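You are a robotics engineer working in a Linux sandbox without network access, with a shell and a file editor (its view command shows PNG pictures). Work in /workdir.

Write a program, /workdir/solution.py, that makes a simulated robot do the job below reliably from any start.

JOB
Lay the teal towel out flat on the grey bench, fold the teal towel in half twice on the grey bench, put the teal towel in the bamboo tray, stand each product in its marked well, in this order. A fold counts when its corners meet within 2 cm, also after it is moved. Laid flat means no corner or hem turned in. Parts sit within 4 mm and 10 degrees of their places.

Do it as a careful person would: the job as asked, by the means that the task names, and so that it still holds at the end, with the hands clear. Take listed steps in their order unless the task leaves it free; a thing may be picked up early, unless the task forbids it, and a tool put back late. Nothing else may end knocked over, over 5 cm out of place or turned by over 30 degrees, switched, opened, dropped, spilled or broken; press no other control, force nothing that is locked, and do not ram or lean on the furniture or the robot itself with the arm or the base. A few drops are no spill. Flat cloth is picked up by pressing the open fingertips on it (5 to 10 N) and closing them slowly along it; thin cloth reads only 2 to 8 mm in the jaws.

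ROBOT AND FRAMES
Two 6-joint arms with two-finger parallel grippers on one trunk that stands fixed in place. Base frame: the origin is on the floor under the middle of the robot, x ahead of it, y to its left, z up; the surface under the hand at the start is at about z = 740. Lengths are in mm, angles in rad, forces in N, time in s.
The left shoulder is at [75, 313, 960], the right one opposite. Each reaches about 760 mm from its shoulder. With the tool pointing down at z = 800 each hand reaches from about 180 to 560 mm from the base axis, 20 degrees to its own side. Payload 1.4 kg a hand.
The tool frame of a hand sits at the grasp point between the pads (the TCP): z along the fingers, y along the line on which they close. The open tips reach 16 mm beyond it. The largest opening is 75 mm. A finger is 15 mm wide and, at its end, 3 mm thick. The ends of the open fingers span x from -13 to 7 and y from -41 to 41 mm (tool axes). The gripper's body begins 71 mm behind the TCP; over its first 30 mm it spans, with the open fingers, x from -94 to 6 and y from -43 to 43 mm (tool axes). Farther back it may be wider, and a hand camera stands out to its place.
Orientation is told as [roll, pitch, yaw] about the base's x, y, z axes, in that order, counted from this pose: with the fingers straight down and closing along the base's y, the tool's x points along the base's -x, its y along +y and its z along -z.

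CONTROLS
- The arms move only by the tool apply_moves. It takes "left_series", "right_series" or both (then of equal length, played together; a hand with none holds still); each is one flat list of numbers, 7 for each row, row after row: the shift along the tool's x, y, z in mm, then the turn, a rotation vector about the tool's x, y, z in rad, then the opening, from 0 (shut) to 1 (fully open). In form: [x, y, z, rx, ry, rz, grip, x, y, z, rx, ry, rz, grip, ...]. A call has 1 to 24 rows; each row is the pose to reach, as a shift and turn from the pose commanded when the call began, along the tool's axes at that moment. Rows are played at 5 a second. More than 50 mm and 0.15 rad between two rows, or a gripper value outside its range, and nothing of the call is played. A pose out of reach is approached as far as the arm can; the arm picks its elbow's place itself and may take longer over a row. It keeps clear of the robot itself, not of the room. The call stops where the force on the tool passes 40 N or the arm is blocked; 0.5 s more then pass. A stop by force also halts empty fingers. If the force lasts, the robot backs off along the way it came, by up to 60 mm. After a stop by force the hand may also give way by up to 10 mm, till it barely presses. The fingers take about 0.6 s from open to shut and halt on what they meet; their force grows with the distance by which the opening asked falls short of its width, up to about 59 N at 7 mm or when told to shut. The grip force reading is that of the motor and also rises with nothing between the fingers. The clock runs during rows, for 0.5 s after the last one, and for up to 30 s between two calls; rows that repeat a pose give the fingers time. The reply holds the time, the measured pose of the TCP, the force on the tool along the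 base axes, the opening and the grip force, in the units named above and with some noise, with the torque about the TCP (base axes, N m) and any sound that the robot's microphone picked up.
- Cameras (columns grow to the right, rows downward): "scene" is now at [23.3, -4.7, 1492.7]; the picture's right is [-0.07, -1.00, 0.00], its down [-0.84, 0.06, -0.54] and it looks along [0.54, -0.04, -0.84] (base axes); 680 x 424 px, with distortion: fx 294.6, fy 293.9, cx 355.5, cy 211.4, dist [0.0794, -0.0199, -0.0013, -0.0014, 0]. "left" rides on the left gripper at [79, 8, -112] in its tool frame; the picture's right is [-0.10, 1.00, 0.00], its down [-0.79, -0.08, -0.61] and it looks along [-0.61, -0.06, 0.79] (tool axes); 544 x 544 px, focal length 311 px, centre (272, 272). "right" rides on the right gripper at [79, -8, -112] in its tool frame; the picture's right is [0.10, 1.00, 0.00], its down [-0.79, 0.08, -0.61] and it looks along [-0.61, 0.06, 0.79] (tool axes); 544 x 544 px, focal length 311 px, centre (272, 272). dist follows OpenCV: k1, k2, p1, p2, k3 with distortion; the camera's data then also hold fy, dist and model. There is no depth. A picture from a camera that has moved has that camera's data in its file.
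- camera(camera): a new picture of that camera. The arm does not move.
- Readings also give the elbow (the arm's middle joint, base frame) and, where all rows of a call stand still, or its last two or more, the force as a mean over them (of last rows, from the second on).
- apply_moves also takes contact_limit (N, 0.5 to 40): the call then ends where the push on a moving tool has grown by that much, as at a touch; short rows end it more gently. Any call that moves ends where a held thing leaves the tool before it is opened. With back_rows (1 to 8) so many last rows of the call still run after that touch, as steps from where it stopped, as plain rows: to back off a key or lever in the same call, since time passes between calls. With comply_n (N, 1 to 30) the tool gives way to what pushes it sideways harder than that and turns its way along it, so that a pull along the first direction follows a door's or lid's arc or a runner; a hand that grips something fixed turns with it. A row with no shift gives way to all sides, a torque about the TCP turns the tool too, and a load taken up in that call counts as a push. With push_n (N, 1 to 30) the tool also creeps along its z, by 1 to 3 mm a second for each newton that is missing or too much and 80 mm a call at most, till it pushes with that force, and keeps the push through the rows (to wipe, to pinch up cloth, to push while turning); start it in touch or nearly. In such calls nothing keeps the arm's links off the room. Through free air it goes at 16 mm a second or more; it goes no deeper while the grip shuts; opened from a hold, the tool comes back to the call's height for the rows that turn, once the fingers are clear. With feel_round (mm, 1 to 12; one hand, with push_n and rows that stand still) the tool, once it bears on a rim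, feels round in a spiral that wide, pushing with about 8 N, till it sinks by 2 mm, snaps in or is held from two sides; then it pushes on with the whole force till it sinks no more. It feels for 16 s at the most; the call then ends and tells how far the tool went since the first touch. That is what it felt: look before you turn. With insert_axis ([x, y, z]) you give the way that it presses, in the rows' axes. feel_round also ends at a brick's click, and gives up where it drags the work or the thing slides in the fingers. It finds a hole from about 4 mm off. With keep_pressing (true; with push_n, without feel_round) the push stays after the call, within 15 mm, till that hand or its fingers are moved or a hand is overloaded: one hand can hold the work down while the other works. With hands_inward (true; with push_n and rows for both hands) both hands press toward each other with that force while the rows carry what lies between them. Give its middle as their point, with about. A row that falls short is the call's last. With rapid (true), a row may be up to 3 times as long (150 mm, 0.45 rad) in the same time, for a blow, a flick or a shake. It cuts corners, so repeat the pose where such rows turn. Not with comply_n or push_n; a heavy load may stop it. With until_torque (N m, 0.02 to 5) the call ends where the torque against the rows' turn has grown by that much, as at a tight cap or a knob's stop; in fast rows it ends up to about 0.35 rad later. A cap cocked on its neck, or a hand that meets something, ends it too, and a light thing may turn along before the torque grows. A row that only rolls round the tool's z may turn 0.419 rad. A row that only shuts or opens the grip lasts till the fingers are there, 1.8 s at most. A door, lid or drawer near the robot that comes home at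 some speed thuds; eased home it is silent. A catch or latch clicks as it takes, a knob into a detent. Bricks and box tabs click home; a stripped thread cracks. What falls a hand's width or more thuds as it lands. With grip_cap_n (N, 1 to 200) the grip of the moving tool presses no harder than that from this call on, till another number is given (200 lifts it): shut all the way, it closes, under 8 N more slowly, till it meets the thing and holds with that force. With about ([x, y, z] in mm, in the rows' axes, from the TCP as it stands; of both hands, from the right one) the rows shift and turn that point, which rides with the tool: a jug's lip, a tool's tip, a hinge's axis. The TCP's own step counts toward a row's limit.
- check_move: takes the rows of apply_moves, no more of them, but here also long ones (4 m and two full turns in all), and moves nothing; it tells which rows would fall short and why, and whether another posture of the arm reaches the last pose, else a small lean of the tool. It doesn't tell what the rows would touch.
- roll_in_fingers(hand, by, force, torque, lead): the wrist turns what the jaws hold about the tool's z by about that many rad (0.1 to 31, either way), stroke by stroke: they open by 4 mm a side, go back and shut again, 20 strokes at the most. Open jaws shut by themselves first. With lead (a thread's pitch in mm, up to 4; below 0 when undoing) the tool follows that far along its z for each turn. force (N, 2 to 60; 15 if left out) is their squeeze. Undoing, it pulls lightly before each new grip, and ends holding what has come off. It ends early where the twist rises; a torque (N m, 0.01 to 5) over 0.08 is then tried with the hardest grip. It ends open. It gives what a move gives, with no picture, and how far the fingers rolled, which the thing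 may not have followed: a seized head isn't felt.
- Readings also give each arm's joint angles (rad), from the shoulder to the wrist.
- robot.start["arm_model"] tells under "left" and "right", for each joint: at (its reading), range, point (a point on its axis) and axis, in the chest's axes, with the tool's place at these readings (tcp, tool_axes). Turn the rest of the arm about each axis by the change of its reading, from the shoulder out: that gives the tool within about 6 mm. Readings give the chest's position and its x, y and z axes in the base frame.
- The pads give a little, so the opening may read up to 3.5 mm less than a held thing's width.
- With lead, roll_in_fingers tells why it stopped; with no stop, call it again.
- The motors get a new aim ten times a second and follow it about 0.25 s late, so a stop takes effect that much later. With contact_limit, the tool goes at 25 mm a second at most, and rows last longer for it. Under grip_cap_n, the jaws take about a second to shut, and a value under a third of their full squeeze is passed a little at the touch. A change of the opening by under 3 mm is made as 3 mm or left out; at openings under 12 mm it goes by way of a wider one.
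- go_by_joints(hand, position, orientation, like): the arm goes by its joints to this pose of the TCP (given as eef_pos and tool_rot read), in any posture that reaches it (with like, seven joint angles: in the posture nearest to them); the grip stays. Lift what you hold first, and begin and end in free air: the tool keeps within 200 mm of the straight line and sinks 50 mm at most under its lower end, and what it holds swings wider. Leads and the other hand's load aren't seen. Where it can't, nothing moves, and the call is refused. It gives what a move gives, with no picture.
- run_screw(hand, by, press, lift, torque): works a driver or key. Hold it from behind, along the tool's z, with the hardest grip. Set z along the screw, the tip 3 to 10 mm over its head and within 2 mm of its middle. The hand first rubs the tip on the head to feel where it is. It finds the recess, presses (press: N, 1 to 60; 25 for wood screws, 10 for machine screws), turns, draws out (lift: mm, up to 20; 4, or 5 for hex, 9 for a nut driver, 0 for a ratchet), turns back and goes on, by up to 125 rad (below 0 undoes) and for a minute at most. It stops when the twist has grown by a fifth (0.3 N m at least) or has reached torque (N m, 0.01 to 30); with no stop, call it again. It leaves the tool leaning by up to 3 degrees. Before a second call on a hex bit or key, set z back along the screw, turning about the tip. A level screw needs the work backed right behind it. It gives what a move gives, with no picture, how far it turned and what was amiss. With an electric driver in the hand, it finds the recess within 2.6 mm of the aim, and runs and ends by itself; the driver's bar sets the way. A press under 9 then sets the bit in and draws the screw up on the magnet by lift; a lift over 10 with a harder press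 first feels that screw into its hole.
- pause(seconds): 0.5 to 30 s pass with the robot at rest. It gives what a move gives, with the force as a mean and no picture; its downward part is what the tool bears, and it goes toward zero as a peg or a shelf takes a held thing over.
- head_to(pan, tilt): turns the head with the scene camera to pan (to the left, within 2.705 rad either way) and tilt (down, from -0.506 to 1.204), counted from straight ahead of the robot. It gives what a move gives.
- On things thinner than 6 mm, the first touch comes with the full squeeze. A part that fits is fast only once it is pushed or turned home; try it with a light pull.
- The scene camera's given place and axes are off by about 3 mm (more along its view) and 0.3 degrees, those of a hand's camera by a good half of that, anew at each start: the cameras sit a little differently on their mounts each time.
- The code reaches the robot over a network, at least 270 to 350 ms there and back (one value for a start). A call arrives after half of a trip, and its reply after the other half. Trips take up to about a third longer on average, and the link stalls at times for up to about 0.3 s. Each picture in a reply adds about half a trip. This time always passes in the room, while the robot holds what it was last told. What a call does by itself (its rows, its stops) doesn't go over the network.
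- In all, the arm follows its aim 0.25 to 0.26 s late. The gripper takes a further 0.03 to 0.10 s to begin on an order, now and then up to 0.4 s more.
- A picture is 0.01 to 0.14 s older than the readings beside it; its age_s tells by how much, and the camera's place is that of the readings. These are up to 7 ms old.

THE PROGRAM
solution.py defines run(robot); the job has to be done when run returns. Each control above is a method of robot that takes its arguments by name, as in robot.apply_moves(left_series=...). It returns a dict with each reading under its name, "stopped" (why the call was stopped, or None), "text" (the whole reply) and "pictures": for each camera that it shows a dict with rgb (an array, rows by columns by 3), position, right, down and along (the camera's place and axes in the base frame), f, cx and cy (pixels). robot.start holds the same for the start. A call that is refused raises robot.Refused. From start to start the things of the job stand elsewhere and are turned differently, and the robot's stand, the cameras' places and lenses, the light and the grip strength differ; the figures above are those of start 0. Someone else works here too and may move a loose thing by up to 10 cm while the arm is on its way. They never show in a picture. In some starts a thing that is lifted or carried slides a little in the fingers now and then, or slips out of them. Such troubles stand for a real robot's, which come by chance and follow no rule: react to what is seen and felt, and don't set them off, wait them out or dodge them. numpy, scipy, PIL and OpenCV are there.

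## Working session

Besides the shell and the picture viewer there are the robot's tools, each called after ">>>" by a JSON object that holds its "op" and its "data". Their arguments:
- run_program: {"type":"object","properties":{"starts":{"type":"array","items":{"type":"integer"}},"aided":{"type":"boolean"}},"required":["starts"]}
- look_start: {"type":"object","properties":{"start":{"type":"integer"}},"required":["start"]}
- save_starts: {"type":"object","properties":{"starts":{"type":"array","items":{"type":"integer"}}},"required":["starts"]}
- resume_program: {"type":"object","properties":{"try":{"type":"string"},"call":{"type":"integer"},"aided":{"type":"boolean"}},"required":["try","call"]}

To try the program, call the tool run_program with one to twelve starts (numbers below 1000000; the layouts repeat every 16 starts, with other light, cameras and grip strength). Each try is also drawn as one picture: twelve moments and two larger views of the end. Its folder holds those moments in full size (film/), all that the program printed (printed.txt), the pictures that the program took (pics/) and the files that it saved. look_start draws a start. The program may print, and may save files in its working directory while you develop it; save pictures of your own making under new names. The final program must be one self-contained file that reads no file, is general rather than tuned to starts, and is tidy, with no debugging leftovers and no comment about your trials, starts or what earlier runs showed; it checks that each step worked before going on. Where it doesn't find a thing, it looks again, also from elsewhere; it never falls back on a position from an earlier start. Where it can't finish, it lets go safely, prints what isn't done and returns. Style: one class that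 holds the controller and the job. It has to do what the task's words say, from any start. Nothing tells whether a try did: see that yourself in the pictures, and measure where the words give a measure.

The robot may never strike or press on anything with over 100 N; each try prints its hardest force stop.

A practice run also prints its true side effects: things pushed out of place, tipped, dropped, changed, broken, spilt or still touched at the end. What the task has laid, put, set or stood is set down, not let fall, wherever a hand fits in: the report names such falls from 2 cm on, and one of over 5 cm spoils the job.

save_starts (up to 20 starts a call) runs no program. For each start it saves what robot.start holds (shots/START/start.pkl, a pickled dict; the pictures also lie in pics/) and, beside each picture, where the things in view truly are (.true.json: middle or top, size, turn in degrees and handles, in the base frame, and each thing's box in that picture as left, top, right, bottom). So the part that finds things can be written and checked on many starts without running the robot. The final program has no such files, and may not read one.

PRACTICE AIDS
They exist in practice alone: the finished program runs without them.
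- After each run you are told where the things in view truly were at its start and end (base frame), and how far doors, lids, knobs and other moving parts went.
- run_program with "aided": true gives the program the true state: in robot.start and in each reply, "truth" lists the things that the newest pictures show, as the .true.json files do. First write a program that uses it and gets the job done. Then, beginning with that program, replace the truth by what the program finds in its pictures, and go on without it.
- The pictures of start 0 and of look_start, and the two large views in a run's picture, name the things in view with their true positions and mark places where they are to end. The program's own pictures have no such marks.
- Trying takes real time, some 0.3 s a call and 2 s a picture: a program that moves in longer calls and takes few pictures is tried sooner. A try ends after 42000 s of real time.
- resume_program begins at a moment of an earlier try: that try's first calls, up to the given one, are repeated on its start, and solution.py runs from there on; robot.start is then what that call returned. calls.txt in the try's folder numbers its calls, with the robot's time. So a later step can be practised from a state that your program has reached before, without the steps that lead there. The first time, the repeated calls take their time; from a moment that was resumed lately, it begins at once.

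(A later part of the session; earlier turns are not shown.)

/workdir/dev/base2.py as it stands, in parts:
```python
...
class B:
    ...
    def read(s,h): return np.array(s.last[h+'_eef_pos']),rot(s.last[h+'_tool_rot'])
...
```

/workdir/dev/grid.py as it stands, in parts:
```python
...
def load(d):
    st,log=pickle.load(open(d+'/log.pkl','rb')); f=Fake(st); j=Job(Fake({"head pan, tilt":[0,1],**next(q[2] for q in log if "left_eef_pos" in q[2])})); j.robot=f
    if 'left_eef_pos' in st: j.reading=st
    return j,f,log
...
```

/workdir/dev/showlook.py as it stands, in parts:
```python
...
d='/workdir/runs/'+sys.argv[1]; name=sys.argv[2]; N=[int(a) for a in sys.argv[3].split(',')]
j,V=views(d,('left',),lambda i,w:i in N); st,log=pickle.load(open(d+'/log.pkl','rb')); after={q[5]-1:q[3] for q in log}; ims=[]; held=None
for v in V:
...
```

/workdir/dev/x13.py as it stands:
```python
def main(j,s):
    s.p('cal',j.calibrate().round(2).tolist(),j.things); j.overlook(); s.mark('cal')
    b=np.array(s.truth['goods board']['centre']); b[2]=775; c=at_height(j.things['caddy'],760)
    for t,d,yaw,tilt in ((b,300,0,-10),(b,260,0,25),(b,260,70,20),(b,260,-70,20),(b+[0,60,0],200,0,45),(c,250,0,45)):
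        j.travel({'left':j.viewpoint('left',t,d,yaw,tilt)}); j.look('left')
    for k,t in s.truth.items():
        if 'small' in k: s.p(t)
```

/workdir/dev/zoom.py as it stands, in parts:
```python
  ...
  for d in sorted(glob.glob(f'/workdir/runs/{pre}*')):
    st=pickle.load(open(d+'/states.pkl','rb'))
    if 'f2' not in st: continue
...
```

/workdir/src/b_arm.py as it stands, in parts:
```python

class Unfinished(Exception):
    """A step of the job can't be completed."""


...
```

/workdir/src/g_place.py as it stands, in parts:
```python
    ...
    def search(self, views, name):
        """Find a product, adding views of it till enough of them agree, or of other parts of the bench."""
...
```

```bash
cd /workdir; cat tmp/ed.py; for s in 3 9; do echo == $s; awk '/MARK smooth/{f=1} f' runs/061_start$s/out.txt | cut -c1-190 | grep -v ' cam ' | head -75; done
```

```text
import re
def sub(f,a,b,n=1):
    f='/workdir/src/'+f; s=open(f).read(); assert s.count(a)>=1,(f,a[:60]); assert n==0 or s.count(a)==n,(f,a[:60],s.count(a)); open(f,'w').write(s.replace(a,b))
def between(f,a,b,new):
    f='/workdir/src/'+f; s=open(f).read(); i=s.index(a); k=s.index(b,i) if b else len(s); open(f,'w').write(s[:i]+new+s[k:])
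== 3
==== MARK smooth 42 116.8 480
TW smooth [[217.0, -250.0, 744.0], [517.0, -242.0, 744.0], [526.0, 69.0, 744.0], [213.0, 57.0, 744.0]] [300. 310. 314. 307.] 0.9876460410752015 [[216.0, -251.0, 746.0], [520.0, -243.0, 743.0
43 123.4 carry/travel/take_edge l tips [509.5  52.5 808.6] err [1.5 0.6 4.1] [ 0.  -0.5  0.3] F [-9.9, 4.7, -1.6] gap 74.8
43 123.4 carry/travel/take_edge r tips [ 497.8 -225.8  809.1] err [0.1 0.5 4.6] [-0.  -0.1 -0.3] F [-0.1, 0.2, 1.4] gap 74.5
46 125.9 press/pinch/take_edge l tips [504.1  55.4 761.8] err [ 0.1 -0.4  3.3] [-0.3 -0.5 -0. ] F [-6.6, 3.0, -0.2] gap 41.8
46 125.9 press/pinch/take_edge r tips [ 500.  -226.2  763.5] err [0.9 0.2 5. ] [ 0.1 -0.5 -0.2] F [-0.2, 0.0, 1.9] gap 41.5
47 127.8 press/pinch/take_edge l tips [505.2  55.1 738.2] err [ 1.4 -1.3  7.7] [-0.1 -0.3  0.1] F [-1.1, 0.4, 2.9] gap 41.8
47 127.8 press/pinch/take_edge r tips [ 500.2 -225.6  740.7] err [ 2.1  1.1 10.2] [ 0.2 -0.6 -0. ] F [0.7, 0.7, 3.1] gap 41.5
48 131.4 pinch/take_edge/fold l tips [495.3  52.9 739. ] err [ 9.3 -2.6  9.1] [-1.2 -1.5 -0.1] F [2.8, -1.0, 2.5] gap 7.5
48 131.4 pinch/take_edge/fold r tips [ 490.6 -226.7  742. ] err [10.1  0.6 12.2] [ 0.1 -2.1  0.1] F [0.7, 1.0, 3.5] gap 5.4
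SWEEP {'right': 0, 'left': 0}
49 132.8 carry/rise/take_edge l tips [496.8  52.4 770.2] err [ 1.4 -0.4  3.2] [-0.5 -0.3 -0.2] F [-4.2, 2.1, 0.5] gap 7.5
49 132.8 carry/rise/take_edge r tips [ 492.3 -227.8  768.6] err [ 1.6 -1.  -1.4] [-0.3 -0.  -0. ] F [8.7, 2.5, -1.0] gap 5.4
50 138.4 carry/drape/fold l tips [388.9  22.  832.8] err [-0.3  0.2 -2.2] [ 0.   0.5 -0.2] F [2.8, -0.6, 0.7] gap 7.5
50 138.4 carry/drape/fold r tips [ 406.6 -249.2  833.6] err [-0.6  1.3 -1.4] [0.2 0.9 0.4] F [3.5, 0.5, -0.3] gap 5.4
51 140.0 carry/drape/fold l tips [362.7  21.6 815.8] err [-0.3  0.6 -1.2] [ 0.1  0.4 -0.2] F [0.7, -1.3, -0.4] gap 7.5
51 140.0 carry/drape/fold r tips [ 379.8 -250.4  815.1] err [-1.1  1.  -1.9] [0.1 0.9 0.4] F [3.2, 1.2, -1.3] gap 5.4
W left [286.6  31.5 744. ] None [ 76. -10.  72.] [19. 15.]
W right [ 288.1 -270.7  744. ] None [92. 20. 71.] [16. -0.]
54 143.4 carry/drape/fold l tips [335.7  -5.6 784.8] err [-1.   1.9 -2.1] [ 0.6  0.8 -0.3] F [-1.4, 0.0, 0.1] gap 0.0
54 143.4 carry/drape/fold r tips [ 350.4 -273.   784.8] err [-1.6  2.4 -2. ] [0.4 1.2 0.3] F [0.1, 0.3, -0.2] gap 5.4
     >> ['stopped in row 6 (left hand): the held thing left the tool; the commanded pose is now the measured one']
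55 145.5 carry/fold l tips [311.9  -9.4 760.8] err [ 0.  -0.9  1.8] [-0.3  0.2  0.1] F [3.0, -2.6, -1.3] gap 0.0
55 145.5 carry/fold r tips [ 329.2 -276.2  759.6] err [1.8 0.1 0.5] [ 0.1 -0.2  0.2] F [0.2, 0.0, 1.1] gap 5.4
56 147.5 fold/_run_code/_run_module_as_main l tips [328.   -6.9 767.1] err [-0.9  0.9 -1.7] [ 0.4 -0.1  0.3] F [-0.7, 0.0, -0.9] gap 43.9
56 147.5 fold/_run_code/_run_module_as_main r tips [ 343.2 -276.6  768.1] err [-1.  -0.7 -0.6] [-0.2 -0.1 -0.3] F [-2.4, -0.6, 0.4] gap 44.2
57 150.8 carry/fold l tips [293.4  -8.5 834.1] err [-0.6  0.5 -2.9] [ 0.1 -0.3  0.4] F [-0.6, -0.5, -1.5] gap 43.9
57 150.8 carry/fold r tips [ 310.1 -277.2  837.2] err [ 0.8 -0.1  0.2] [-0.4 -0.1 -0.3] F [-1.1, -0.1, -1.2] gap 44.2
58 155.7 carry/travel/park l tips [261.3 469.1 943.3] err [ 1.2 -0.8 -0.7] [-0.2 -0.6 -0.1] F [-1.9, -1.0, -1.8] gap 43.9
58 155.7 carry/travel/park r tips [ 259.2 -471.2  944.7] err [-1.  -1.   0.7] [-0.6 -0.5  0.4] F [-1.6, 0.4, -0.5] gap 44.2
==== MARK f1 59 155.7 599
TW f1 [[306.0, -297.0, 748.0], [440.0, -282.0, 748.0], [440.0, 34.0, 748.0], [292.0, 38.0, 748.0]] [135. 316. 148. 335.] 0.5164036740076251 [[292.0, -274.0, 746.0], [303.0, -295.0, 760.0], [
60 161.5 carry/travel/slide l tips [ 370.6 -128.6  800.6] err [ 1.1 -1.7  6.6] [-0.7 -0.4  0.1] F [5.5, -6.4, 0.3] gap 75.1
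61 162.5 press/slide l tips [ 369.3 -125.6  779.8] err [-0.7  1.9 16.8] [-2.9 -2.1 -0.3] F [-4.5, 5.9, 0.6] gap 75.1
     >> ["left hand out of reach, approached as far as the arm can: row 1 (row 1: the arm can't take that pose from this posture; short by 16.0 mm and 0.07 rad)"]
62 163.8 press/slide l tips [ 369.1 -124.9  772.2] err [-0.9  3.6 32.2] [-2.7 -1.7 -0.1] F [-0.1, 1.2, 0.1] gap 75.1
     >> ["left hand out of reach, approached as far as the arm can: row 2 (row 2: the arm can't take that pose from this posture; short by 8.0 mm and 0.017 rad)"]
63 168.0 carry/slide l tips [ 346.4 -103.1  767.5] err [-1.6  1.2 -4.6] [0.8 0.4 0.7] F [0.5, -1.0, -1.4] gap 75.1
64 169.5 carry/rise/slide l tips [ 346.2 -102.1  820. ] err [-0.1  0.8 -7.5] [0.6 0.4 0.6] F [-0.4, 0.4, -2.2] gap 75.1
65 174.3 carry/travel/park l tips [254.4 468.1 945. ] err [-5.7 -1.9  1. ] [ 0.3 -0.3  0.3] F [-2.4, -2.8, -2.2] gap 75.1
==== MARK turned 66 174.3 619
TW turned [[306.0, -297.0, 748.0], [441.0, -281.0, 748.0], [440.0, 34.0, 748.0], [291.0, 38.0, 748.0]] [136. 315. 148. 335.] 0.5162340627286618 [[292.0, -274.0, 746.0], [303.0, -295.0, 760.0
67 180.2 carry/travel/take_edge l tips [429.1  17.1 811.1] err [1.4 0.8 2.2] [ 0.7 -0.6  0.5] F [-0.5, 0.2, 0.3] gap 75.1
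67 180.2 carry/travel/take_edge r tips [ 425.9 -265.4  812.9] err [-1.5 -0.8  4. ] [-0.3 -0.4 -0.2] F [-0.8, -0.1, 1.0] gap 75.1
70 182.8 press/pinch/take_edge l tips [420.4  21.5 766.4] err [ 0.4 -0.   3.5] [ 0.4 -0.1  0.3] F [0.1, 0.2, -0.1] gap 54.1
70 182.8 press/pinch/take_edge r tips [ 428.7 -258.7  765.7] err [ 1.  -1.5  2.7] [-0.2 -0.7 -0.2] F [-3.0, 0.0, 1.7] gap 54.1
71 184.6 press/pinch/take_edge l tips [419.6  20.8 740.6] err [ 0.1 -0.6  5.7] [ 0.4 -0.3  0.3] F [-0.6, 0.4, 4.3] gap 53.7
71 184.6 press/pinch/take_edge r tips [ 430.1 -256.6  745.4] err [ 3.6 -1.  10.5] [-0.1 -1.  -0.3] F [-1.2, -0.9, 5.3] gap 54.1
72 188.2 pinch/take_edge/fold l tips [400.   13.9 742.7] err [ 4.3 -6.1  8.1] [-1.4 -1.1  0.4] F [3.4, -2.2, 1.8] gap 4.1
72 188.2 pinch/take_edge/fold r tips [ 409.2 -253.6  747.2] err [ 6.5  2.6 12.7] [ 1.3 -1.2 -0.8] F [3.0, -0.1, 5.5] gap 4.4
SWEEP {'right': 14, 'left': 14}
73 189.5 carry/rise/take_edge l tips [398.3  12.  766.4] err [-1.8 -1.8 -4.4] [-0.4  0.   0.2] F [-2.3, -0.3, -1.1] gap 4.1
73 189.5 carry/rise/take_edge r tips [ 410.4 -250.3  772.7] err [ 1.1  3.1 -2.6] [ 1.2 -0.5 -0.3] F [6.2, -0.8, -2.9] gap 4.4
74 195.2 carry/drape/fold l tips [448.5   6.9 869.9] err [-7.1 -0.9 -6. ] [0.4 1.5 0.2] F [5.6, -3.1, 0.1] gap 4.1
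74 195.2 carry/drape/fold r tips [ 462.  -256.4  872.3] err [-5.4  2.3 -3.7] [-0.2  1.8 -0.6] F [4.2, 0.2, -0.4] gap 4.1
75 198.0 carry/drape/fold l tips [376.1   4.4 820.8] err [-4.5 -0.4 -3.2] [0.4 1.2 0.2] F [4.9, -2.9, 0.2] gap 4.1
75 198.0 carry/drape/fold r tips [ 386.6 -259.4  822.5] err [-5.9  2.3 -1.5] [-0.   1.7 -0.6] F [1.7, -0.5, 0.5] gap 4.1
78 201.1 carry/drape/fold l tips [341.7   0.8 790.3] err [-4.  -2.4 -3.6] [-0.   1.1 -0.1] F [2.1, -0.7, -4.9] gap 4.1
78 201.1 carry/drape/fold r tips [ 352.5 -261.1  792.6] err [-5.   1.9 -1.4] [ 0.3  1.6 -0.3] F [1.2, -1.1, -0.3] gap 4.1
W right [ 348.  -256.4  748. ] None [ 4. -5. 45.] [21. 35.]
81 204.7 carry/drape/fold l tips [359.4  39.3 760.8] err [-3.3 -3.1 -2.1] [-0.4  1.  -0.4] F [0.1, -1.8, 1.2] gap 4.1
81 204.7 carry/drape/fold r tips [ 377.  -222.5  765.3] err [2.2 1.3 2.2] [ 0.4 -0.4 -0. ] F [0.0, -0.2, 2.1] gap 4.1
W right [ 359.9 -245.2  748. ] None [17. 23. 17.] [21. 35.]
84 207.9 fold/_run_code/_run_module_as_main l tips [374.9  44.1 772.4] err [-3.   0.8 -2.9] [0.8 0.3 0.2] F [-2.4, 1.1, 1.9] gap 44.5
84 207.9 fold/_run_code/_run_module_as_main r tips [ 388.1 -223.3  773.1] err [-1.5 -0.  -2.4] [ 0.   0.1 -0.1] F [-1.0, 0.2, -2.0] gap 44.2
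85 211.0 carry/fold l tips [354.2  53.2 841.4] err [-2.7  0.  -2.5] [ 0.8 -0.3 -0.2] F [-1.5, 0.3, -0.4] gap 44.5
85 211.0 carry/fold r tips [ 369.1 -212.4  844.3] err [0.5 1.1 0.3] [-0.3 -0.4  0.3] F [3.1, -1.8, -0.8] gap 44.2
86 215.9 carry/travel/park l tips [258.2 466.7 945.4] err [-2.  -3.4  1.4] [ 0.6 -0.6 -0.2] F [-0.9, -0.2, -0.1] gap 44.5
86 215.9 carry/travel/park r tips [ 261.4 -468.5  943. ] err [ 1.2  1.5 -1. ] [ 0.  -0.6  0.3] F [-0.8, 1.6, -1.2] gap 44.2
==== MARK f2 87 215.9 810
TW f2 [[324.0, -244.0, 752.0], [469.0, -239.0, 752.0], [474.0, 67.0, 752.0], [320.0, 63.0, 752.0]] [146. 306. 154. 307.] 0.48898277585218985 [[482.0, -239.0, 743.0], [463.0, -252.0, 743.0], 
== 9
==== MARK smooth 42 99.8 369
TW smooth [[217.0, -268.0, 744.0], [524.0, -251.0, 744.0], [515.0, 57.0, 744.0], [213.0, 36.0, 744.0]] [308. 308. 303. 304.] 0.9756701967343429 [[214.0, -269.0, 748.0], [527.0, -253.0, 743.0
43 106.9 carry/travel/take_edge l tips [494.2  41.4 804.2] err [-3.2  1.3 -0.3] [0.2 0.2 0.1] F [-3.9, 2.9, -0.6] gap 74.5
43 106.9 carry/travel/take_edge r tips [ 502.9 -236.3  808.3] err [-1.6 -0.3  3.8] [ 0.2 -0.1 -0.2] F [-10.5, -1.9, -0.3] gap 75.0
46 109.8 press/pinch/take_edge l tips [496.6  39.  760.2] err [-2.1  0.6  1.7] [-0.  -0.3 -0.1] F [-0.2, 0.8, 0.0] gap 41.5
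46 109.8 press/pinch/take_edge r tips [ 506.1 -234.6  762.4] err [ 1.  -0.7  3.9] [ 0.1 -0.1 -0. ] F [-0.5, -0.8, 0.2] gap 42.0
47 111.7 press/pinch/take_edge l tips [503.2  35.6 746.4] err [ 2.3 -2.  15.9] [-0.3 -1.1 -0.1] F [-1.1, 1.1, 5.5] gap 41.5
47 111.7 press/pinch/take_edge r tips [ 506.2 -234.5  744.1] err [ 2.1 -1.2 13.6] [ 0.2 -0.5 -0.2] F [-0.5, -0.3, 5.0] gap 41.8
48 115.4 pinch/take_edge/fold l tips [500.4  29.9 745.7] err [16.9 -6.2 15.7] [-1.8 -3.3 -0.1] F [6.9, -1.4, 5.3] gap 4.4
48 115.4 pinch/take_edge/fold r tips [ 502.7 -234.7  742.8] err [15.7 -0.2 13. ] [-0.3 -3.5  0.2] F [2.7, 1.1, 4.7] gap 4.6
SWEEP {'right': 0, 'left': 0}
49 116.7 carry/rise/take_edge l tips [501.5  28.8 775.2] err [ 1.1 -1.1  1.5] [-0.2 -0.2 -0.1] F [-6.5, 3.4, -0.8] gap 4.4
49 116.7 carry/rise/take_edge r tips [ 505.3 -235.2  775.9] err [ 2.3 -0.3  5. ] [-0.7 -1.1  0.3] F [-5.5, -0.6, 0.5] gap 4.4
50 122.5 carry/drape/fold l tips [385.9   7.2 826.5] err [ 0.4 -0.9 -2.6] [-0.4  0.4 -0.4] F [3.5, -1.9, 1.5] gap 4.2
50 122.5 carry/drape/fold r tips [ 393.2 -256.6  827.2] err [-0.7 -0.3 -1.8] [ 0.4  0.4 -0. ] F [7.2, 1.7, -0.4] gap 4.4
51 124.0 carry/drape/fold l tips [368.9   6.7 815. ] err [ 0.8 -0.4 -2. ] [-0.1  0.4 -0.2] F [1.5, -1.9, -0.1] gap 4.2
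51 124.0 carry/drape/fold r tips [ 374.8 -257.3  815.3] err [-1.7  0.1 -1.7] [0.3 0.4 0.3] F [1.3, 0.6, -0.7] gap 4.4
W left [289.   29.1 744. ] None [ 80. -22.  71.] [24. 20.]
W right [ 299.1 -280.3  744. ] None [76. 23. 71.] [15.  0.]
54 127.2 carry/drape/fold l tips [344.4  -7.  786. ] err [ 0.2  0.3 -1. ] [ 0.   0.6 -0.4] F [1.2, -1.5, -0.4] gap 4.2
54 127.2 carry/drape/fold r tips [ 357.4 -272.8  786.2] err [-1.2  2.  -0.7] [0.5 0.8 0.3] F [1.4, 0.8, 0.2] gap 4.2
W left [291.8  29.8 744. ] None [ 53. -37.  42.] [24. 20.]
W right [ 298.9 -281.1  744. ] None [59.  8. 42.] [15.  0.]
57 130.6 carry/drape/fold l tips [323.9 -11.2 758.6] err [ 1.6 -2.3  2.5] [-0.5 -0.2  0.4] F [0.4, -0.1, 1.8] gap 4.2
57 130.6 carry/drape/fold r tips [ 336.8 -273.7  758.7] err [3.  2.7 2.6] [ 0.6 -0.7  0.5] F [0.7, 0.1, 1.8] gap 4.1
W left [290.2  26.6 744. ] None [ 34. -38.  15.] [24. 20.]
W right [ 292.4 -280.   744. ] None [44.  6. 15.] [15.  0.]
60 134.0 fold/_run_code/_run_module_as_main l tips [335.3  -9.1 766.2] err [-1.9  0.3 -2.3] [ 0.1 -0.1  0.1] F [-0.9, 1.2, -0.9] gap 43.9
60 134.0 fold/_run_code/_run_module_as_main r tips [ 348.3 -278.4  769.2] err [-0.4 -1.1  0.7] [-0.2 -0.1 -0.1] F [-1.6, 0.5, 2.8] gap 44.4
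61 137.3 carry/fold l tips [301.2 -10.4 834.1] err [-1.4  0.7 -2.9] [ 0.4 -0.1  0.1] F [-0.8, 0.1, -1.2] gap 43.9
61 137.3 carry/fold r tips [ 309.6 -279.4  837.6] err [ 0.1 -0.8  0.6] [-0.2 -0.3  0.1] F [2.4, 0.2, 1.0] gap 44.4
62 142.3 carry/travel/park l tips [261.4 469.4 943.1] err [ 1.3 -0.5 -0.9] [-0.2 -0.6 -0.2] F [-0.5, -1.7, -0.8] gap 43.9
62 142.3 carry/travel/park r tips [ 259.9 -469.6  942.1] err [-0.1  0.4 -1.9] [-0.3 -0.1  0.6] F [-1.1, 1.7, -1.0] gap 44.4
==== MARK f1 63 142.3 511
TW f1 [[299.0, -284.0, 748.0], [451.0, -288.0, 748.0], [442.0, 27.0, 748.0], [292.0, 24.0, 748.0]] [152. 315. 150. 308.] 0.5124234731142918 [[297.0, -286.0, 747.0], [333.0, -289.0, 776.0], [
64 148.7 carry/travel/slide l tips [ 369.8 -131.4  795.9] err [-1.1 -1.1  1.9] [-0.2  0.2 -0.1] F [0.7, -0.8, 1.2] gap 74.8
65 150.0 press/slide l tips [ 369.8 -134.6  776.9] err [-2.  -3.1 13.8] [-4.7 -3.  -0.1] F [-1.0, 1.7, 1.7] gap 74.8
     >> ["left hand out of reach, approached as far as the arm can: row 2 (row 2: the arm can't take that pose from this posture; short by 8.0 mm and 0.087 rad)"]
66 151.3 press/slide l tips [ 368.8 -127.6  763.8] err [-3.9 -0.9 23.8] [-3.  -2.1  0.1] F [0.7, -1.9, 0.0] gap 74.8
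     >> ["left hand out of reach, approached as far as the arm can: row 2 (row 2: the arm can't take that pose from this posture; short by 5.0 mm and 0.017 rad)"]
67 155.8 carry/slide l tips [ 349.3 -119.4  765.8] err [1.2 0.9 2.1] [-0.3 -0.   0.4] F [-1.5, 1.7, -0.4] gap 74.8
68 157.3 carry/rise/slide l tips [ 350.5 -117.5  823.2] err [ 1.3  1.9 -2.6] [0.1 0.1 0.2] F [4.0, -8.7, 0.9] gap 74.8
69 162.4 carry/travel/park l tips [263.  470.5 943.7] err [ 2.9  0.5 -0.3] [ 0.2 -0.6  0.1] F [-0.9, -1.1, -0.3] gap 74.8
==== MARK turned 70 162.4 541
TW turned [[299.0, -284.0, 748.0], [451.0, -288.0, 748.0], [442.0, 27.0, 748.0], [292.0, 23.0, 748.0]] [152. 315. 150. 308.] 0.5120626800089139 [[297.0, -286.0, 747.0], [333.0, -289.0, 776.0
71 168.3 carry/travel/take_edge l tips [431.6  11.8 812. ] err [2.6 2.  3. ] [ 0.2 -0.3 -0. ] F [0.4, 0.5, 0.9] gap 74.8
71 168.3 carry/travel/take_edge r tips [ 438.9 -271.5  813.1] err [ 0.5 -0.8  4.1] [-0.3 -0.4 -0. ] F [0.1, 0.2, 0.8] gap 75.0
74 171.1 press/pinch/take_edge l tips [422.8  10.2 767.2] err [1.3 1.2 4.2] [-0.1 -0.6 -0.2] F [5.3, -2.0, -0.7] gap 53.7
74 171.1 press/pinch/take_edge r tips [ 438.  -259.3  766.2] err [ 1.  -0.3  3.3] [-0.3 -0.4 -0.1] F [1.1, -0.4, 0.3] gap 54.1
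75 173.1 press/pinch/take_edge l tips [422.9  10.  747.6] err [ 2.8  2.3 12.6] [-0.1 -0.5  0.2] F [-1.1, 1.5, 5.8] gap 53.7
75 173.1 press/pinch/take_edge r tips [ 438.5 -259.5  745.6] err [ 2.6 -0.9 10.7] [-0.3 -0.7 -0.2] F [-2.1, 0.5, 5.9] gap 53.9
76 177.2 pinch/take_edge/fold l tips [405.7   1.2 752.8] err [ 9.4 -6.1 18.1] [-2.4 -1.1  0.5] F [0.1, 0.9, 5.0] gap 4.2
76 177.2 pinch/take_edge/fold r tips [ 417.8 -255.8  746.3] err [ 5.8  2.4 11.8] [ 1.1 -0.7 -0.7] F [1.6, -0.3, 4.9] gap 6.1
SWEEP {'right': 14, 'left': 14}
77 179.0 carry/rise/take_edge l tips [406.2   0.7 776.1] err [ 0.6 -0.4 -4.8] [-0.7  0.5  0.2] F [0.0, 0.0, -1.0] gap 4.2
77 179.0 carry/rise/take_edge r tips [ 418.3 -252.8  772. ] err [ 0.5  2.7 -2.5] [ 1.2  0.1 -0.3] F [-0.3, -0.1, -1.2] gap 4.8
78 184.7 carry/drape/fold l tips [442.7  -3.8 866.3] err [-3.6  1.7 -4. ] [ 0.1  1.4 -0. ] F [10.2, -5.6, 1.1] gap 4.1
78 184.7 carry/drape/fold r tips [ 448.1 -261.2  867.2] err [-5.9  2.1 -3.1] [-0.3  1.8 -0.5] F [2.8, 0.2, 0.4] gap 4.6
79 187.5 carry/drape/fold l tips [376.4  -4.  821. ] err [-2.9  1.4 -2.9] [ 0.2  1.4 -0.1] F [1.9, -1.3, -0.4] gap 4.1
79 187.5 carry/drape/fold r tips [ 381.3 -261.3  821.4] err [-5.7  1.8 -2.6] [-0.2  1.7 -0.4] F [2.2, -0.7, -0.7] gap 4.6
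82 190.9 carry/drape/fold l tips [342.1  -2.6 790.6] err [-2.3  2.7 -3.3] [ 0.3  1.2 -0. ] F [1.7, -1.2, -1.0] gap 4.1
82 190.9 carry/drape/fold r tips [ 346.2 -262.4  790.8] err [-5.8  0.7 -3. ] [-0.1  2.  -0.3] F [2.3, -0.3, -0.5] gap 4.4
W left [347.2  11.1 748. ] None [ -5. -14.  43.] [25. 35.]
W right [ 336.7 -277.   748. ] None [ 9. 15. 43.] [20. 35.]
85 194.6 carry/drape/fold l tips [378.7 -11.1 768.5] err [ 3.4 -0.1  5.3] [-1.1 -0.3  0.4] F [0.4, 2.5, -0.5] gap 4.1
85 194.6 carry/drape/fold r tips [ 369.  -262.9  765.5] err [4.2 0.1 2.4] [-0.2 -0.5 -0.2] F [1.8, 0.7, -1.8] gap 4.2
W left [346.7   9.1 748. ] None [ 32. -20.  21.] [25. 35.]
W right [ 342.9 -255.   748. ] None [26. -8. 17.] [20. 35.]
88 198.1 fold/_run_code/_run_module_as_main l tips [389.   -7.2 772.4] err [-1.2  3.5 -3.1] [0.3 0.  0.3] F [-0.9, 0.4, -1.0] gap 44.0
88 198.1 fold/_run_code/_run_module_as_main r tips [ 379.3 -261.9  775.5] err [-0.5  1.  -0.2] [ 0.2 -0.5  0.1] F [-0.6, 0.8, -1.3] gap 44.2
89 201.4 carry/fold l tips [355.9 -10.2 839.8] err [-0.8  2.5 -4.1] [ 0.4 -0.2 -0.3] F [-0.7, 0.0, -1.1] gap 44.0
89 201.4 carry/fold r tips [ 353.1 -240.3  844.1] err [0.1 0.5 0. ] [ 0.4 -0.3 -0.1] F [-1.8, 0.4, -0.7] gap 44.2
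90 206.3 carry/travel/park l tips [262.6 470.6 943.9] err [ 2.5  0.6 -0.1] [ 0.1 -0.6 -0.1] F [-1.3, -0.8, -0.5] gap 44.0
90 206.3 carry/travel/park r tips [ 261.  -468.5  942.3] err [ 0.8  1.5 -1.7] [-0.  -0.6  0.5] F [-0.5, 2.2, -0.9] gap 44.2
==== MARK f2 91 206.3 726
```

View /workdir/runs/061_start9/film.png

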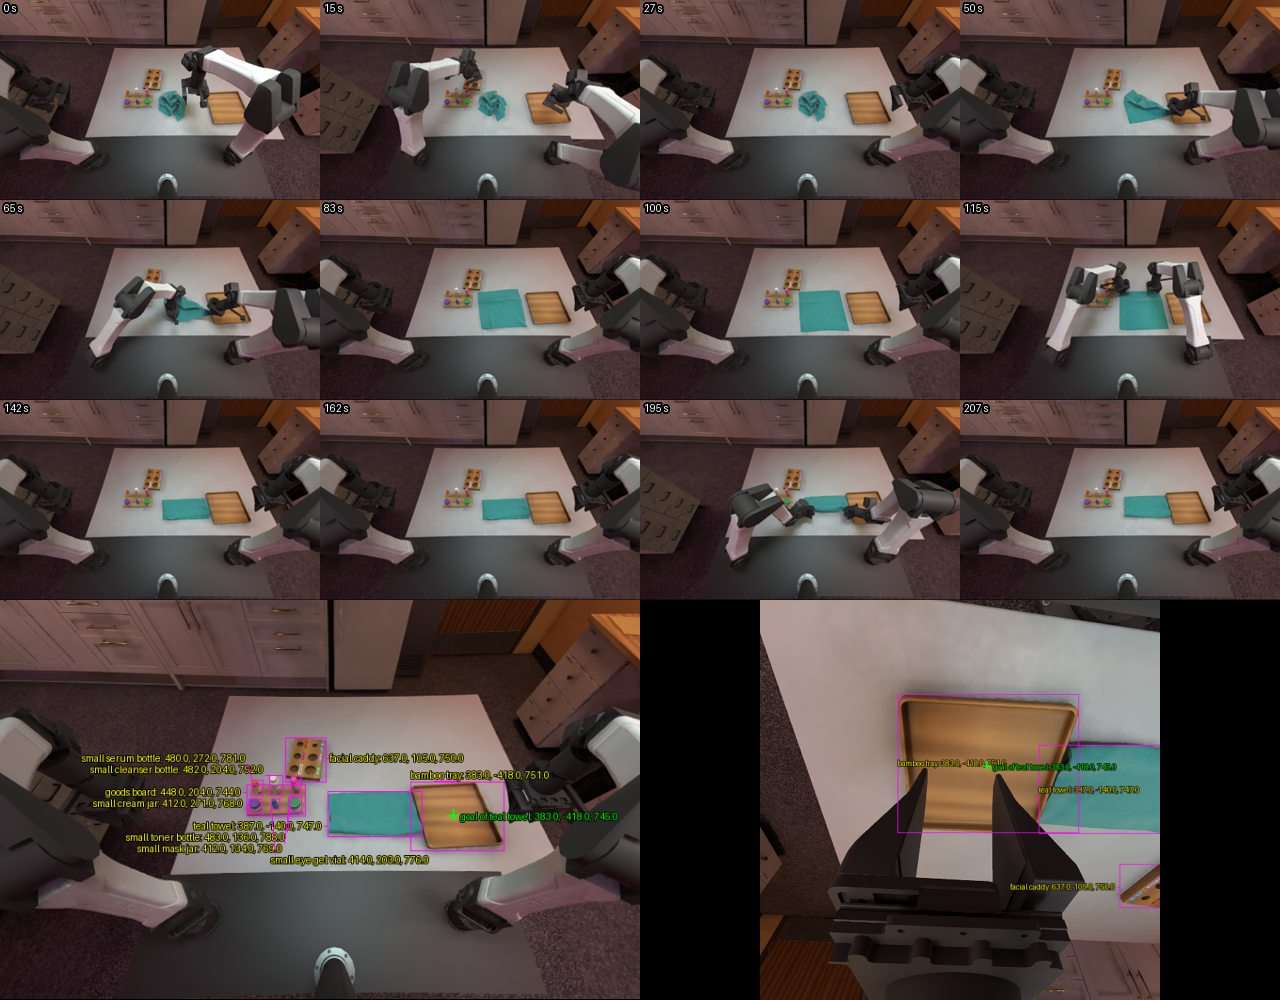

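```bash
cd /workdir; python3 - <<'E'
import re,ast,glob,pickle,numpy as np
exec(open('/workdir/src/a_head.py').read().split('class Unfinished')[0]) if 0 else None
for d in sorted(glob.glob('runs/061_*'),key=lambda d:int(d.split('start')[1])):
    t=open(d+'/out.txt').read(); lane=float(re.search(r'^lane (\S+)',t,re.M)[1])
    st=pickle.load(open(d+'/log.pkl','rb'))[0]; T={x['name']:x for x in st['truth']}
    j=pickle.loads(pickle.load(open(d+'/states.pkl','rb'))['smooth'][1]); tr=j['things']['tray']; a=np.radians(tr[2]); right=tr[1]+120*(abs(np.cos(a))+abs(np.sin(a)))
    out=[]
    for tag in('smooth','f1'):
        m=re.search(r'^TW %s (\[\[.*?\]\])'%tag,t,re.M); q=np.array(ast.literal_eval(m[1])); out.append(q[:,:2].astype(int).tolist())
    print(d[9:],'lane',round(lane),'tray',round(right),'board',round(T['goods board']['centre'][1]-105),str(out).replace(' ',''), [l.split()[1] for l in t.split('\n') if l.startswith('FLAT')])
E
```

```text
start0 lane -60 tray -258 board 158 [[[230,-221],[536,-208],[532,97],[220,92]],[[292,-248],[434,-237],[431,75],[288,80]]] ['0.333', '0.904', '0.959', '0.794', '0.863', '0.99']
start1 lane -40 tray -215 board 142 [[[211,-192],[518,-224],[548,82],[236,100]],[[289,-254],[433,-237],[423,71],[275,74]]] ['0.336', '0.771', '0.84', '0.827', '0.794', '0.778', '0.916', '0.96']
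start2 lane -35 tray -207 board 129 [[[238,-180],[537,-179],[546,132],[243,120]],[[267,-190],[430,-210],[449,107],[299,118]]] ['0.341', '0.97']
start3 lane -105 tray -271 board 167 [[[217,-250],[517,-242],[526,69],[213,57]],[[306,-297],[440,-282],[440,34],[292,38]]] ['0.339', '0.882', '0.988']
start4 lane -60 tray -290 board 118 [[[222,-208],[531,-197],[531,111],[218,97]],[[292,-249],[436,-241],[451,72],[303,83]]] ['0.336', '0.95', '0.992']
start5 lane -60 tray -299 board 114 [[[198,-204],[490,-256],[541,49],[229,97]],[[254,-272],[395,-294],[436,18],[281,42]]] ['0.34', '0.822', '0.837', '0.815', '0.903', '0.963']
start6 lane -59 tray -234 board 140 [[[220,-211],[527,-197],[525,112],[211,94]],[[318,-259],[457,-240],[434,76],[293,72]]] ['0.34', '0.947', '0.995']
start7 lane -60 tray -289 board 111 [[[218,-201],[530,-196],[514,112],[222,94]],[[278,-215],[430,-225],[436,88],[286,94]]] ['0.339', '0.894', '0.956']
start8 lane -60 tray -245 board 148 [[[216,-198],[508,-201],[528,106],[218,107]],[[293,-248],[431,-241],[440,72],[301,82]]] ['0.334', '0.916', '0.972']
start9 lane -120 tray -295 board 99 [[[217,-268],[524,-251],[515,57],[213,36]],[[299,-284],[451,-288],[442,27],[292,24]]] ['0.335', '0.909', '0.975']
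start10 lane -60 tray -299 board 136 [[[234,-217],[542,-194],[516,116],[223,93]],[[312,-253],[453,-235],[439,78],[288,58]]] ['0.337', '0.83', '0.856', '1.005']
start12 lane -81 tray -260 board 93 [[[239,-224],[534,-243],[544,63],[243,72]],[[288,-281],[424,-263],[416,41],[263,43]]] ['0.33', '0.957']
```

```bash
cd /workdir; for s in 2; do echo == $s; awk '/MARK smooth/{f=1} /MARK turned/{f=0} f' runs/061_start$s/out.txt | cut -c1-230 | grep -v ' l tips' | sed 's/ err.*gap/ gap/' | head -40; done; grep -n camera runs/061_start2/calls.txt | sed -n 14,30p | cut -c1-100; ls runs/061_start2/pics | head -60 | tr '\n' ' '
```

```text
== 2
==== MARK smooth 35 103.6 421
TW smooth [[238.0, -180.0, 744.0], [537.0, -179.0, 744.0], [546.0, 132.0, 744.0], [243.0, 120.0, 744.0]] [298. 311. 304. 299.] 0.9694580757494453 [[241.0, -177.0, 752.0], [544.0, -179.0, 743.0], [552.0, 136.0, 743.0], [247.0, 123.
36 110.2 carry/travel/take_edge r tips [ 519.9 -163.7  807.9] gap 75.0
37 cam right look/take_edge/fold [[241, -177, 752], [544, -179, 743], [552, 136, 743], [247, 123, 745]] 753.0 0.96
38 cam left look/take_edge/fold [[241, -177, 752], [544, -179, 743], [552, 136, 743], [247, 123, 745]] 753.0 0.96
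39 112.8 press/pinch/take_edge r tips [ 525.6 -153.8  762.2] gap 42.0
40 114.7 press/pinch/take_edge r tips [ 528.2 -152.8  747.1] gap 41.8
41 118.3 pinch/take_edge/fold r tips [ 518.6 -152.7  745.7] gap 4.4
SWEEP {'right': 0, 'left': 0}
42 119.6 carry/rise/take_edge r tips [ 520.7 -151.3  781.1] gap 4.1
43 125.3 carry/drape/fold r tips [ 396.5 -171.   833.5] gap 4.1
44 126.9 carry/drape/fold r tips [ 370.8 -172.1  815.5] gap 4.1
45 cam left look/fold/_run_code [[273, -189, 747], [381, -190, 817], [379, 106, 810], [306, 121, 745]] 826.0 0.53
46 cam right look/fold/_run_code [[273, -189, 747], [381, -190, 817], [379, 106, 810], [306, 121, 745]] 826.0 0.53
W left [292.9 119.6 744. ] None [ 78. -28.  71.] [19. 10.]
W right [ 267.2 -185.1  744. ] None [104.  13.  71.] [18.  5.]
47 130.4 carry/drape/fold r tips [ 326.3 -178.6  786.2] gap 3.9
48 cam left look/fold/_run_code [[273, -189, 747], [336, -198, 789], [354, 102, 780], [306, 121, 745]] 796.0 0.52
49 cam right look/fold/_run_code [[273, -189, 747], [336, -198, 789], [354, 102, 780], [306, 121, 745]] 796.0 0.52
W left [294.7 118.6 744. ] None [ 51. -32.  41.] [19. 10.]
W right [ 266.2 -183.8  744. ] None [60.  5. 42.] [18.  5.]
50 133.7 carry/drape/fold r tips [ 302.7 -178.3  757.5] gap 3.9
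51 cam left look/fold/_run_code [[271, -189, 748], [312, -198, 761], [334, 99, 753], [307, 122, 745]] 767.0 0.53
52 cam right look/fold/_run_code [[271, -189, 748], [312, -198, 761], [334, 99, 753], [307, 122, 745]] 767.0 0.53
W left [291.  118.6 744. ] None [ 34. -35.  14.] [19. 10.]
W right [ 262.5 -193.6  744. ] None [40. 15. 13.] [18.  5.]
53 136.9 fold/_run_code/_run_module_as_main r tips [ 317.4 -181.9  765.2] gap 43.7
54 140.2 carry/fold r tips [ 281.4 -188.9  838. ] gap 43.7
55 145.0 carry/travel/park r tips [ 260.4 -469.2  944.6] gap 43.7
56 cam scene look/overlook/tw [[271, -189, 748], [301, -207, 755], [294, 97, 756], [305, 123, 745]] 763.0 0.53
==== MARK f1 56 145.0 565
TW f1 [[267.0, -190.0, 748.0], [430.0, -210.0, 748.0], [449.0, 107.0, 748.0], [299.0, 118.0, 748.0]] [164. 318. 151. 310.] 0.5307540248052857 [[271.0, -189.0, 748.0], [301.0, -207.0, 755.0], [294.0, 97.0, 756.0], [305.0, 123.0, 74
63 cam scene look/overlook/tw [[210, 44, 747], [195, 11, 755], [497, 49, 756], [523, 41, 745]] 763.0 0.52
35:35 104.6 s camera
37:37 110.5 s camera
38:38 111.1 s camera
45:45 127.3 s camera
46:46 127.9 s camera
48:48 130.7 s camera
49:49 131.3 s camera
51:51 134.0 s camera
52:52 134.6 s camera
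56:56 145.4 s camera
63:63 164.1 s camera
65:65 170.0 s camera
66:66 170.6 s camera
73:73 187.1 s camera
74:74 187.7 s camera
76:76 190.3 s camera
77:77 191.0 s camera
000_left.json 000_left.png 000_right.json 000_right.png 000_scene.json 000_scene.png 002_scene.json 002_scene.png 005_left.json 005_left.png 006_right.json 006_right.png 009_left.json 009_left.png 010_right.json 010_right.png 013_left.json 013_left.png 014_right.json 014_right.png 017_scene.json 017_scene.png 018_scene.json 018_scene.png 020_right.json 020_right.png 029_scene.json 029_scene.png 031_left.json 031_left.png 046_scene.json 046_scene.png 047_scene.json 047_scene.png 050_right.json 050_right.png 051_left.json 051_left.png 060_left.json 060_left.png 061_right.json 061_right.png 063_left.json 063_left.png 064_right.json 064_right.png 067_left.json 067_left.png 068_right.json 068_right.png 073_scene.json 073_scene.png 082_scene.json 082_scene.png 084_right.json 084_right.png 085_left.json 085_left.png 094_left.json 094_left.png 
```

```bash
cd /workdir; cat dev/grid.py | head -40; python3 - <<'E'
import pickle,numpy as np,cv2
rows=[]
for s in (2,9,7,0):
    st,log=pickle.load(open(f'/workdir/runs/061_start{s}/log.pkl','rb'))
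    ims=[e[2]['pictures']['right']['rgb'] for e in log if e[0]=='camera' and e[1]['camera']=='right' and e[4][1] in('fold','take_edge')][:4]
    rows.append(np.hstack([cv2.resize(np.array(i)[100:500,72:472],(360,360)) for i in ims]))
cv2.imwrite('/workdir/tmp/a.png',np.vstack(rows)[...,::-1])
E
```

```text
"grid.py RUN what[,what] : rectified scene pictures of all starts of a run; what = index into the scene views"
exec(open('/workdir/dev/off.py').read())
def load(d):
    st,log=pickle.load(open(d+'/log.pkl','rb')); f=Fake(st); j=Job(Fake({"head pan, tilt":[0,1],**next(q[2] for q in log if "left_eef_pos" in q[2])})); j.robot=f
    if 'left_eef_pos' in st: j.reading=st
    return j,f,log
def views(d,cams=('scene','left','right'),sel=None):
    j,f,log=load(d); V=[]
    for n,k,r,state,where,i in log:
        if 'left_eef_pos' in r: j.reading=r
        if n=='camera' and k['camera'] in cams and (sel is None or sel(i,where)):
            j.errors,j.mounts,j.things,j.products=pickle.loads(state); f.nxt=r; v=j.look(k['camera']); v.update(n=i,where=where,truth={t['name']:t for t in r.get('truth',[])},reading=j.reading,state=state); V.append(v)
    return j,V
def level(v,box=(160,620,-290,170),lane=0,k=1.):
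    g=ground(box[0],box[1],box[2]+lane,box[3]+lane,744,k); im=(sample(v['rgb'],project(v,g))[...,::-1]*190).clip(0,255).astype('u1'); im=np.rot90(im.transpose(1,0,2),2).copy()
    px=lambda q:(int(im.shape[1]-1-(q[1]-g[0,0,1])/k),int(im.shape[0]-1-(q[0]-g[0,0,0])/k))
    for q in v['truth'].get('teal towel',{}).get('own_corners',[]): cv2.circle(im,px(q),3,(0,0,255),-1)
    return im,px
if __name__=='__main__':
    ims=[]; idx=[int(a) for a in sys.argv[2].split(',')]
    for d in sorted(glob.glob(f'/workdir/runs/{sys.argv[1]}*')):
        j,V=views(d,('scene',))
        for i in idx:
            if -len(V)<=i<len(V):
                v=V[i]; t=v['truth'].get('teal towel'); y=t['centre'][1]+60 if t else 0; im,_=level(v,lane=y)
                cv2.putText(im,f"{d.split('start')[1]} #{v['n']} {t and t['lies_open']}",(4,22),0,.8,(0,0,0),2); ims.append(im)
    sheet(ims,int(sys.argv[3]) if len(sys.argv)>3 else 4,S=int(sys.argv[4]) if len(sys.argv)>4 else 300)
```

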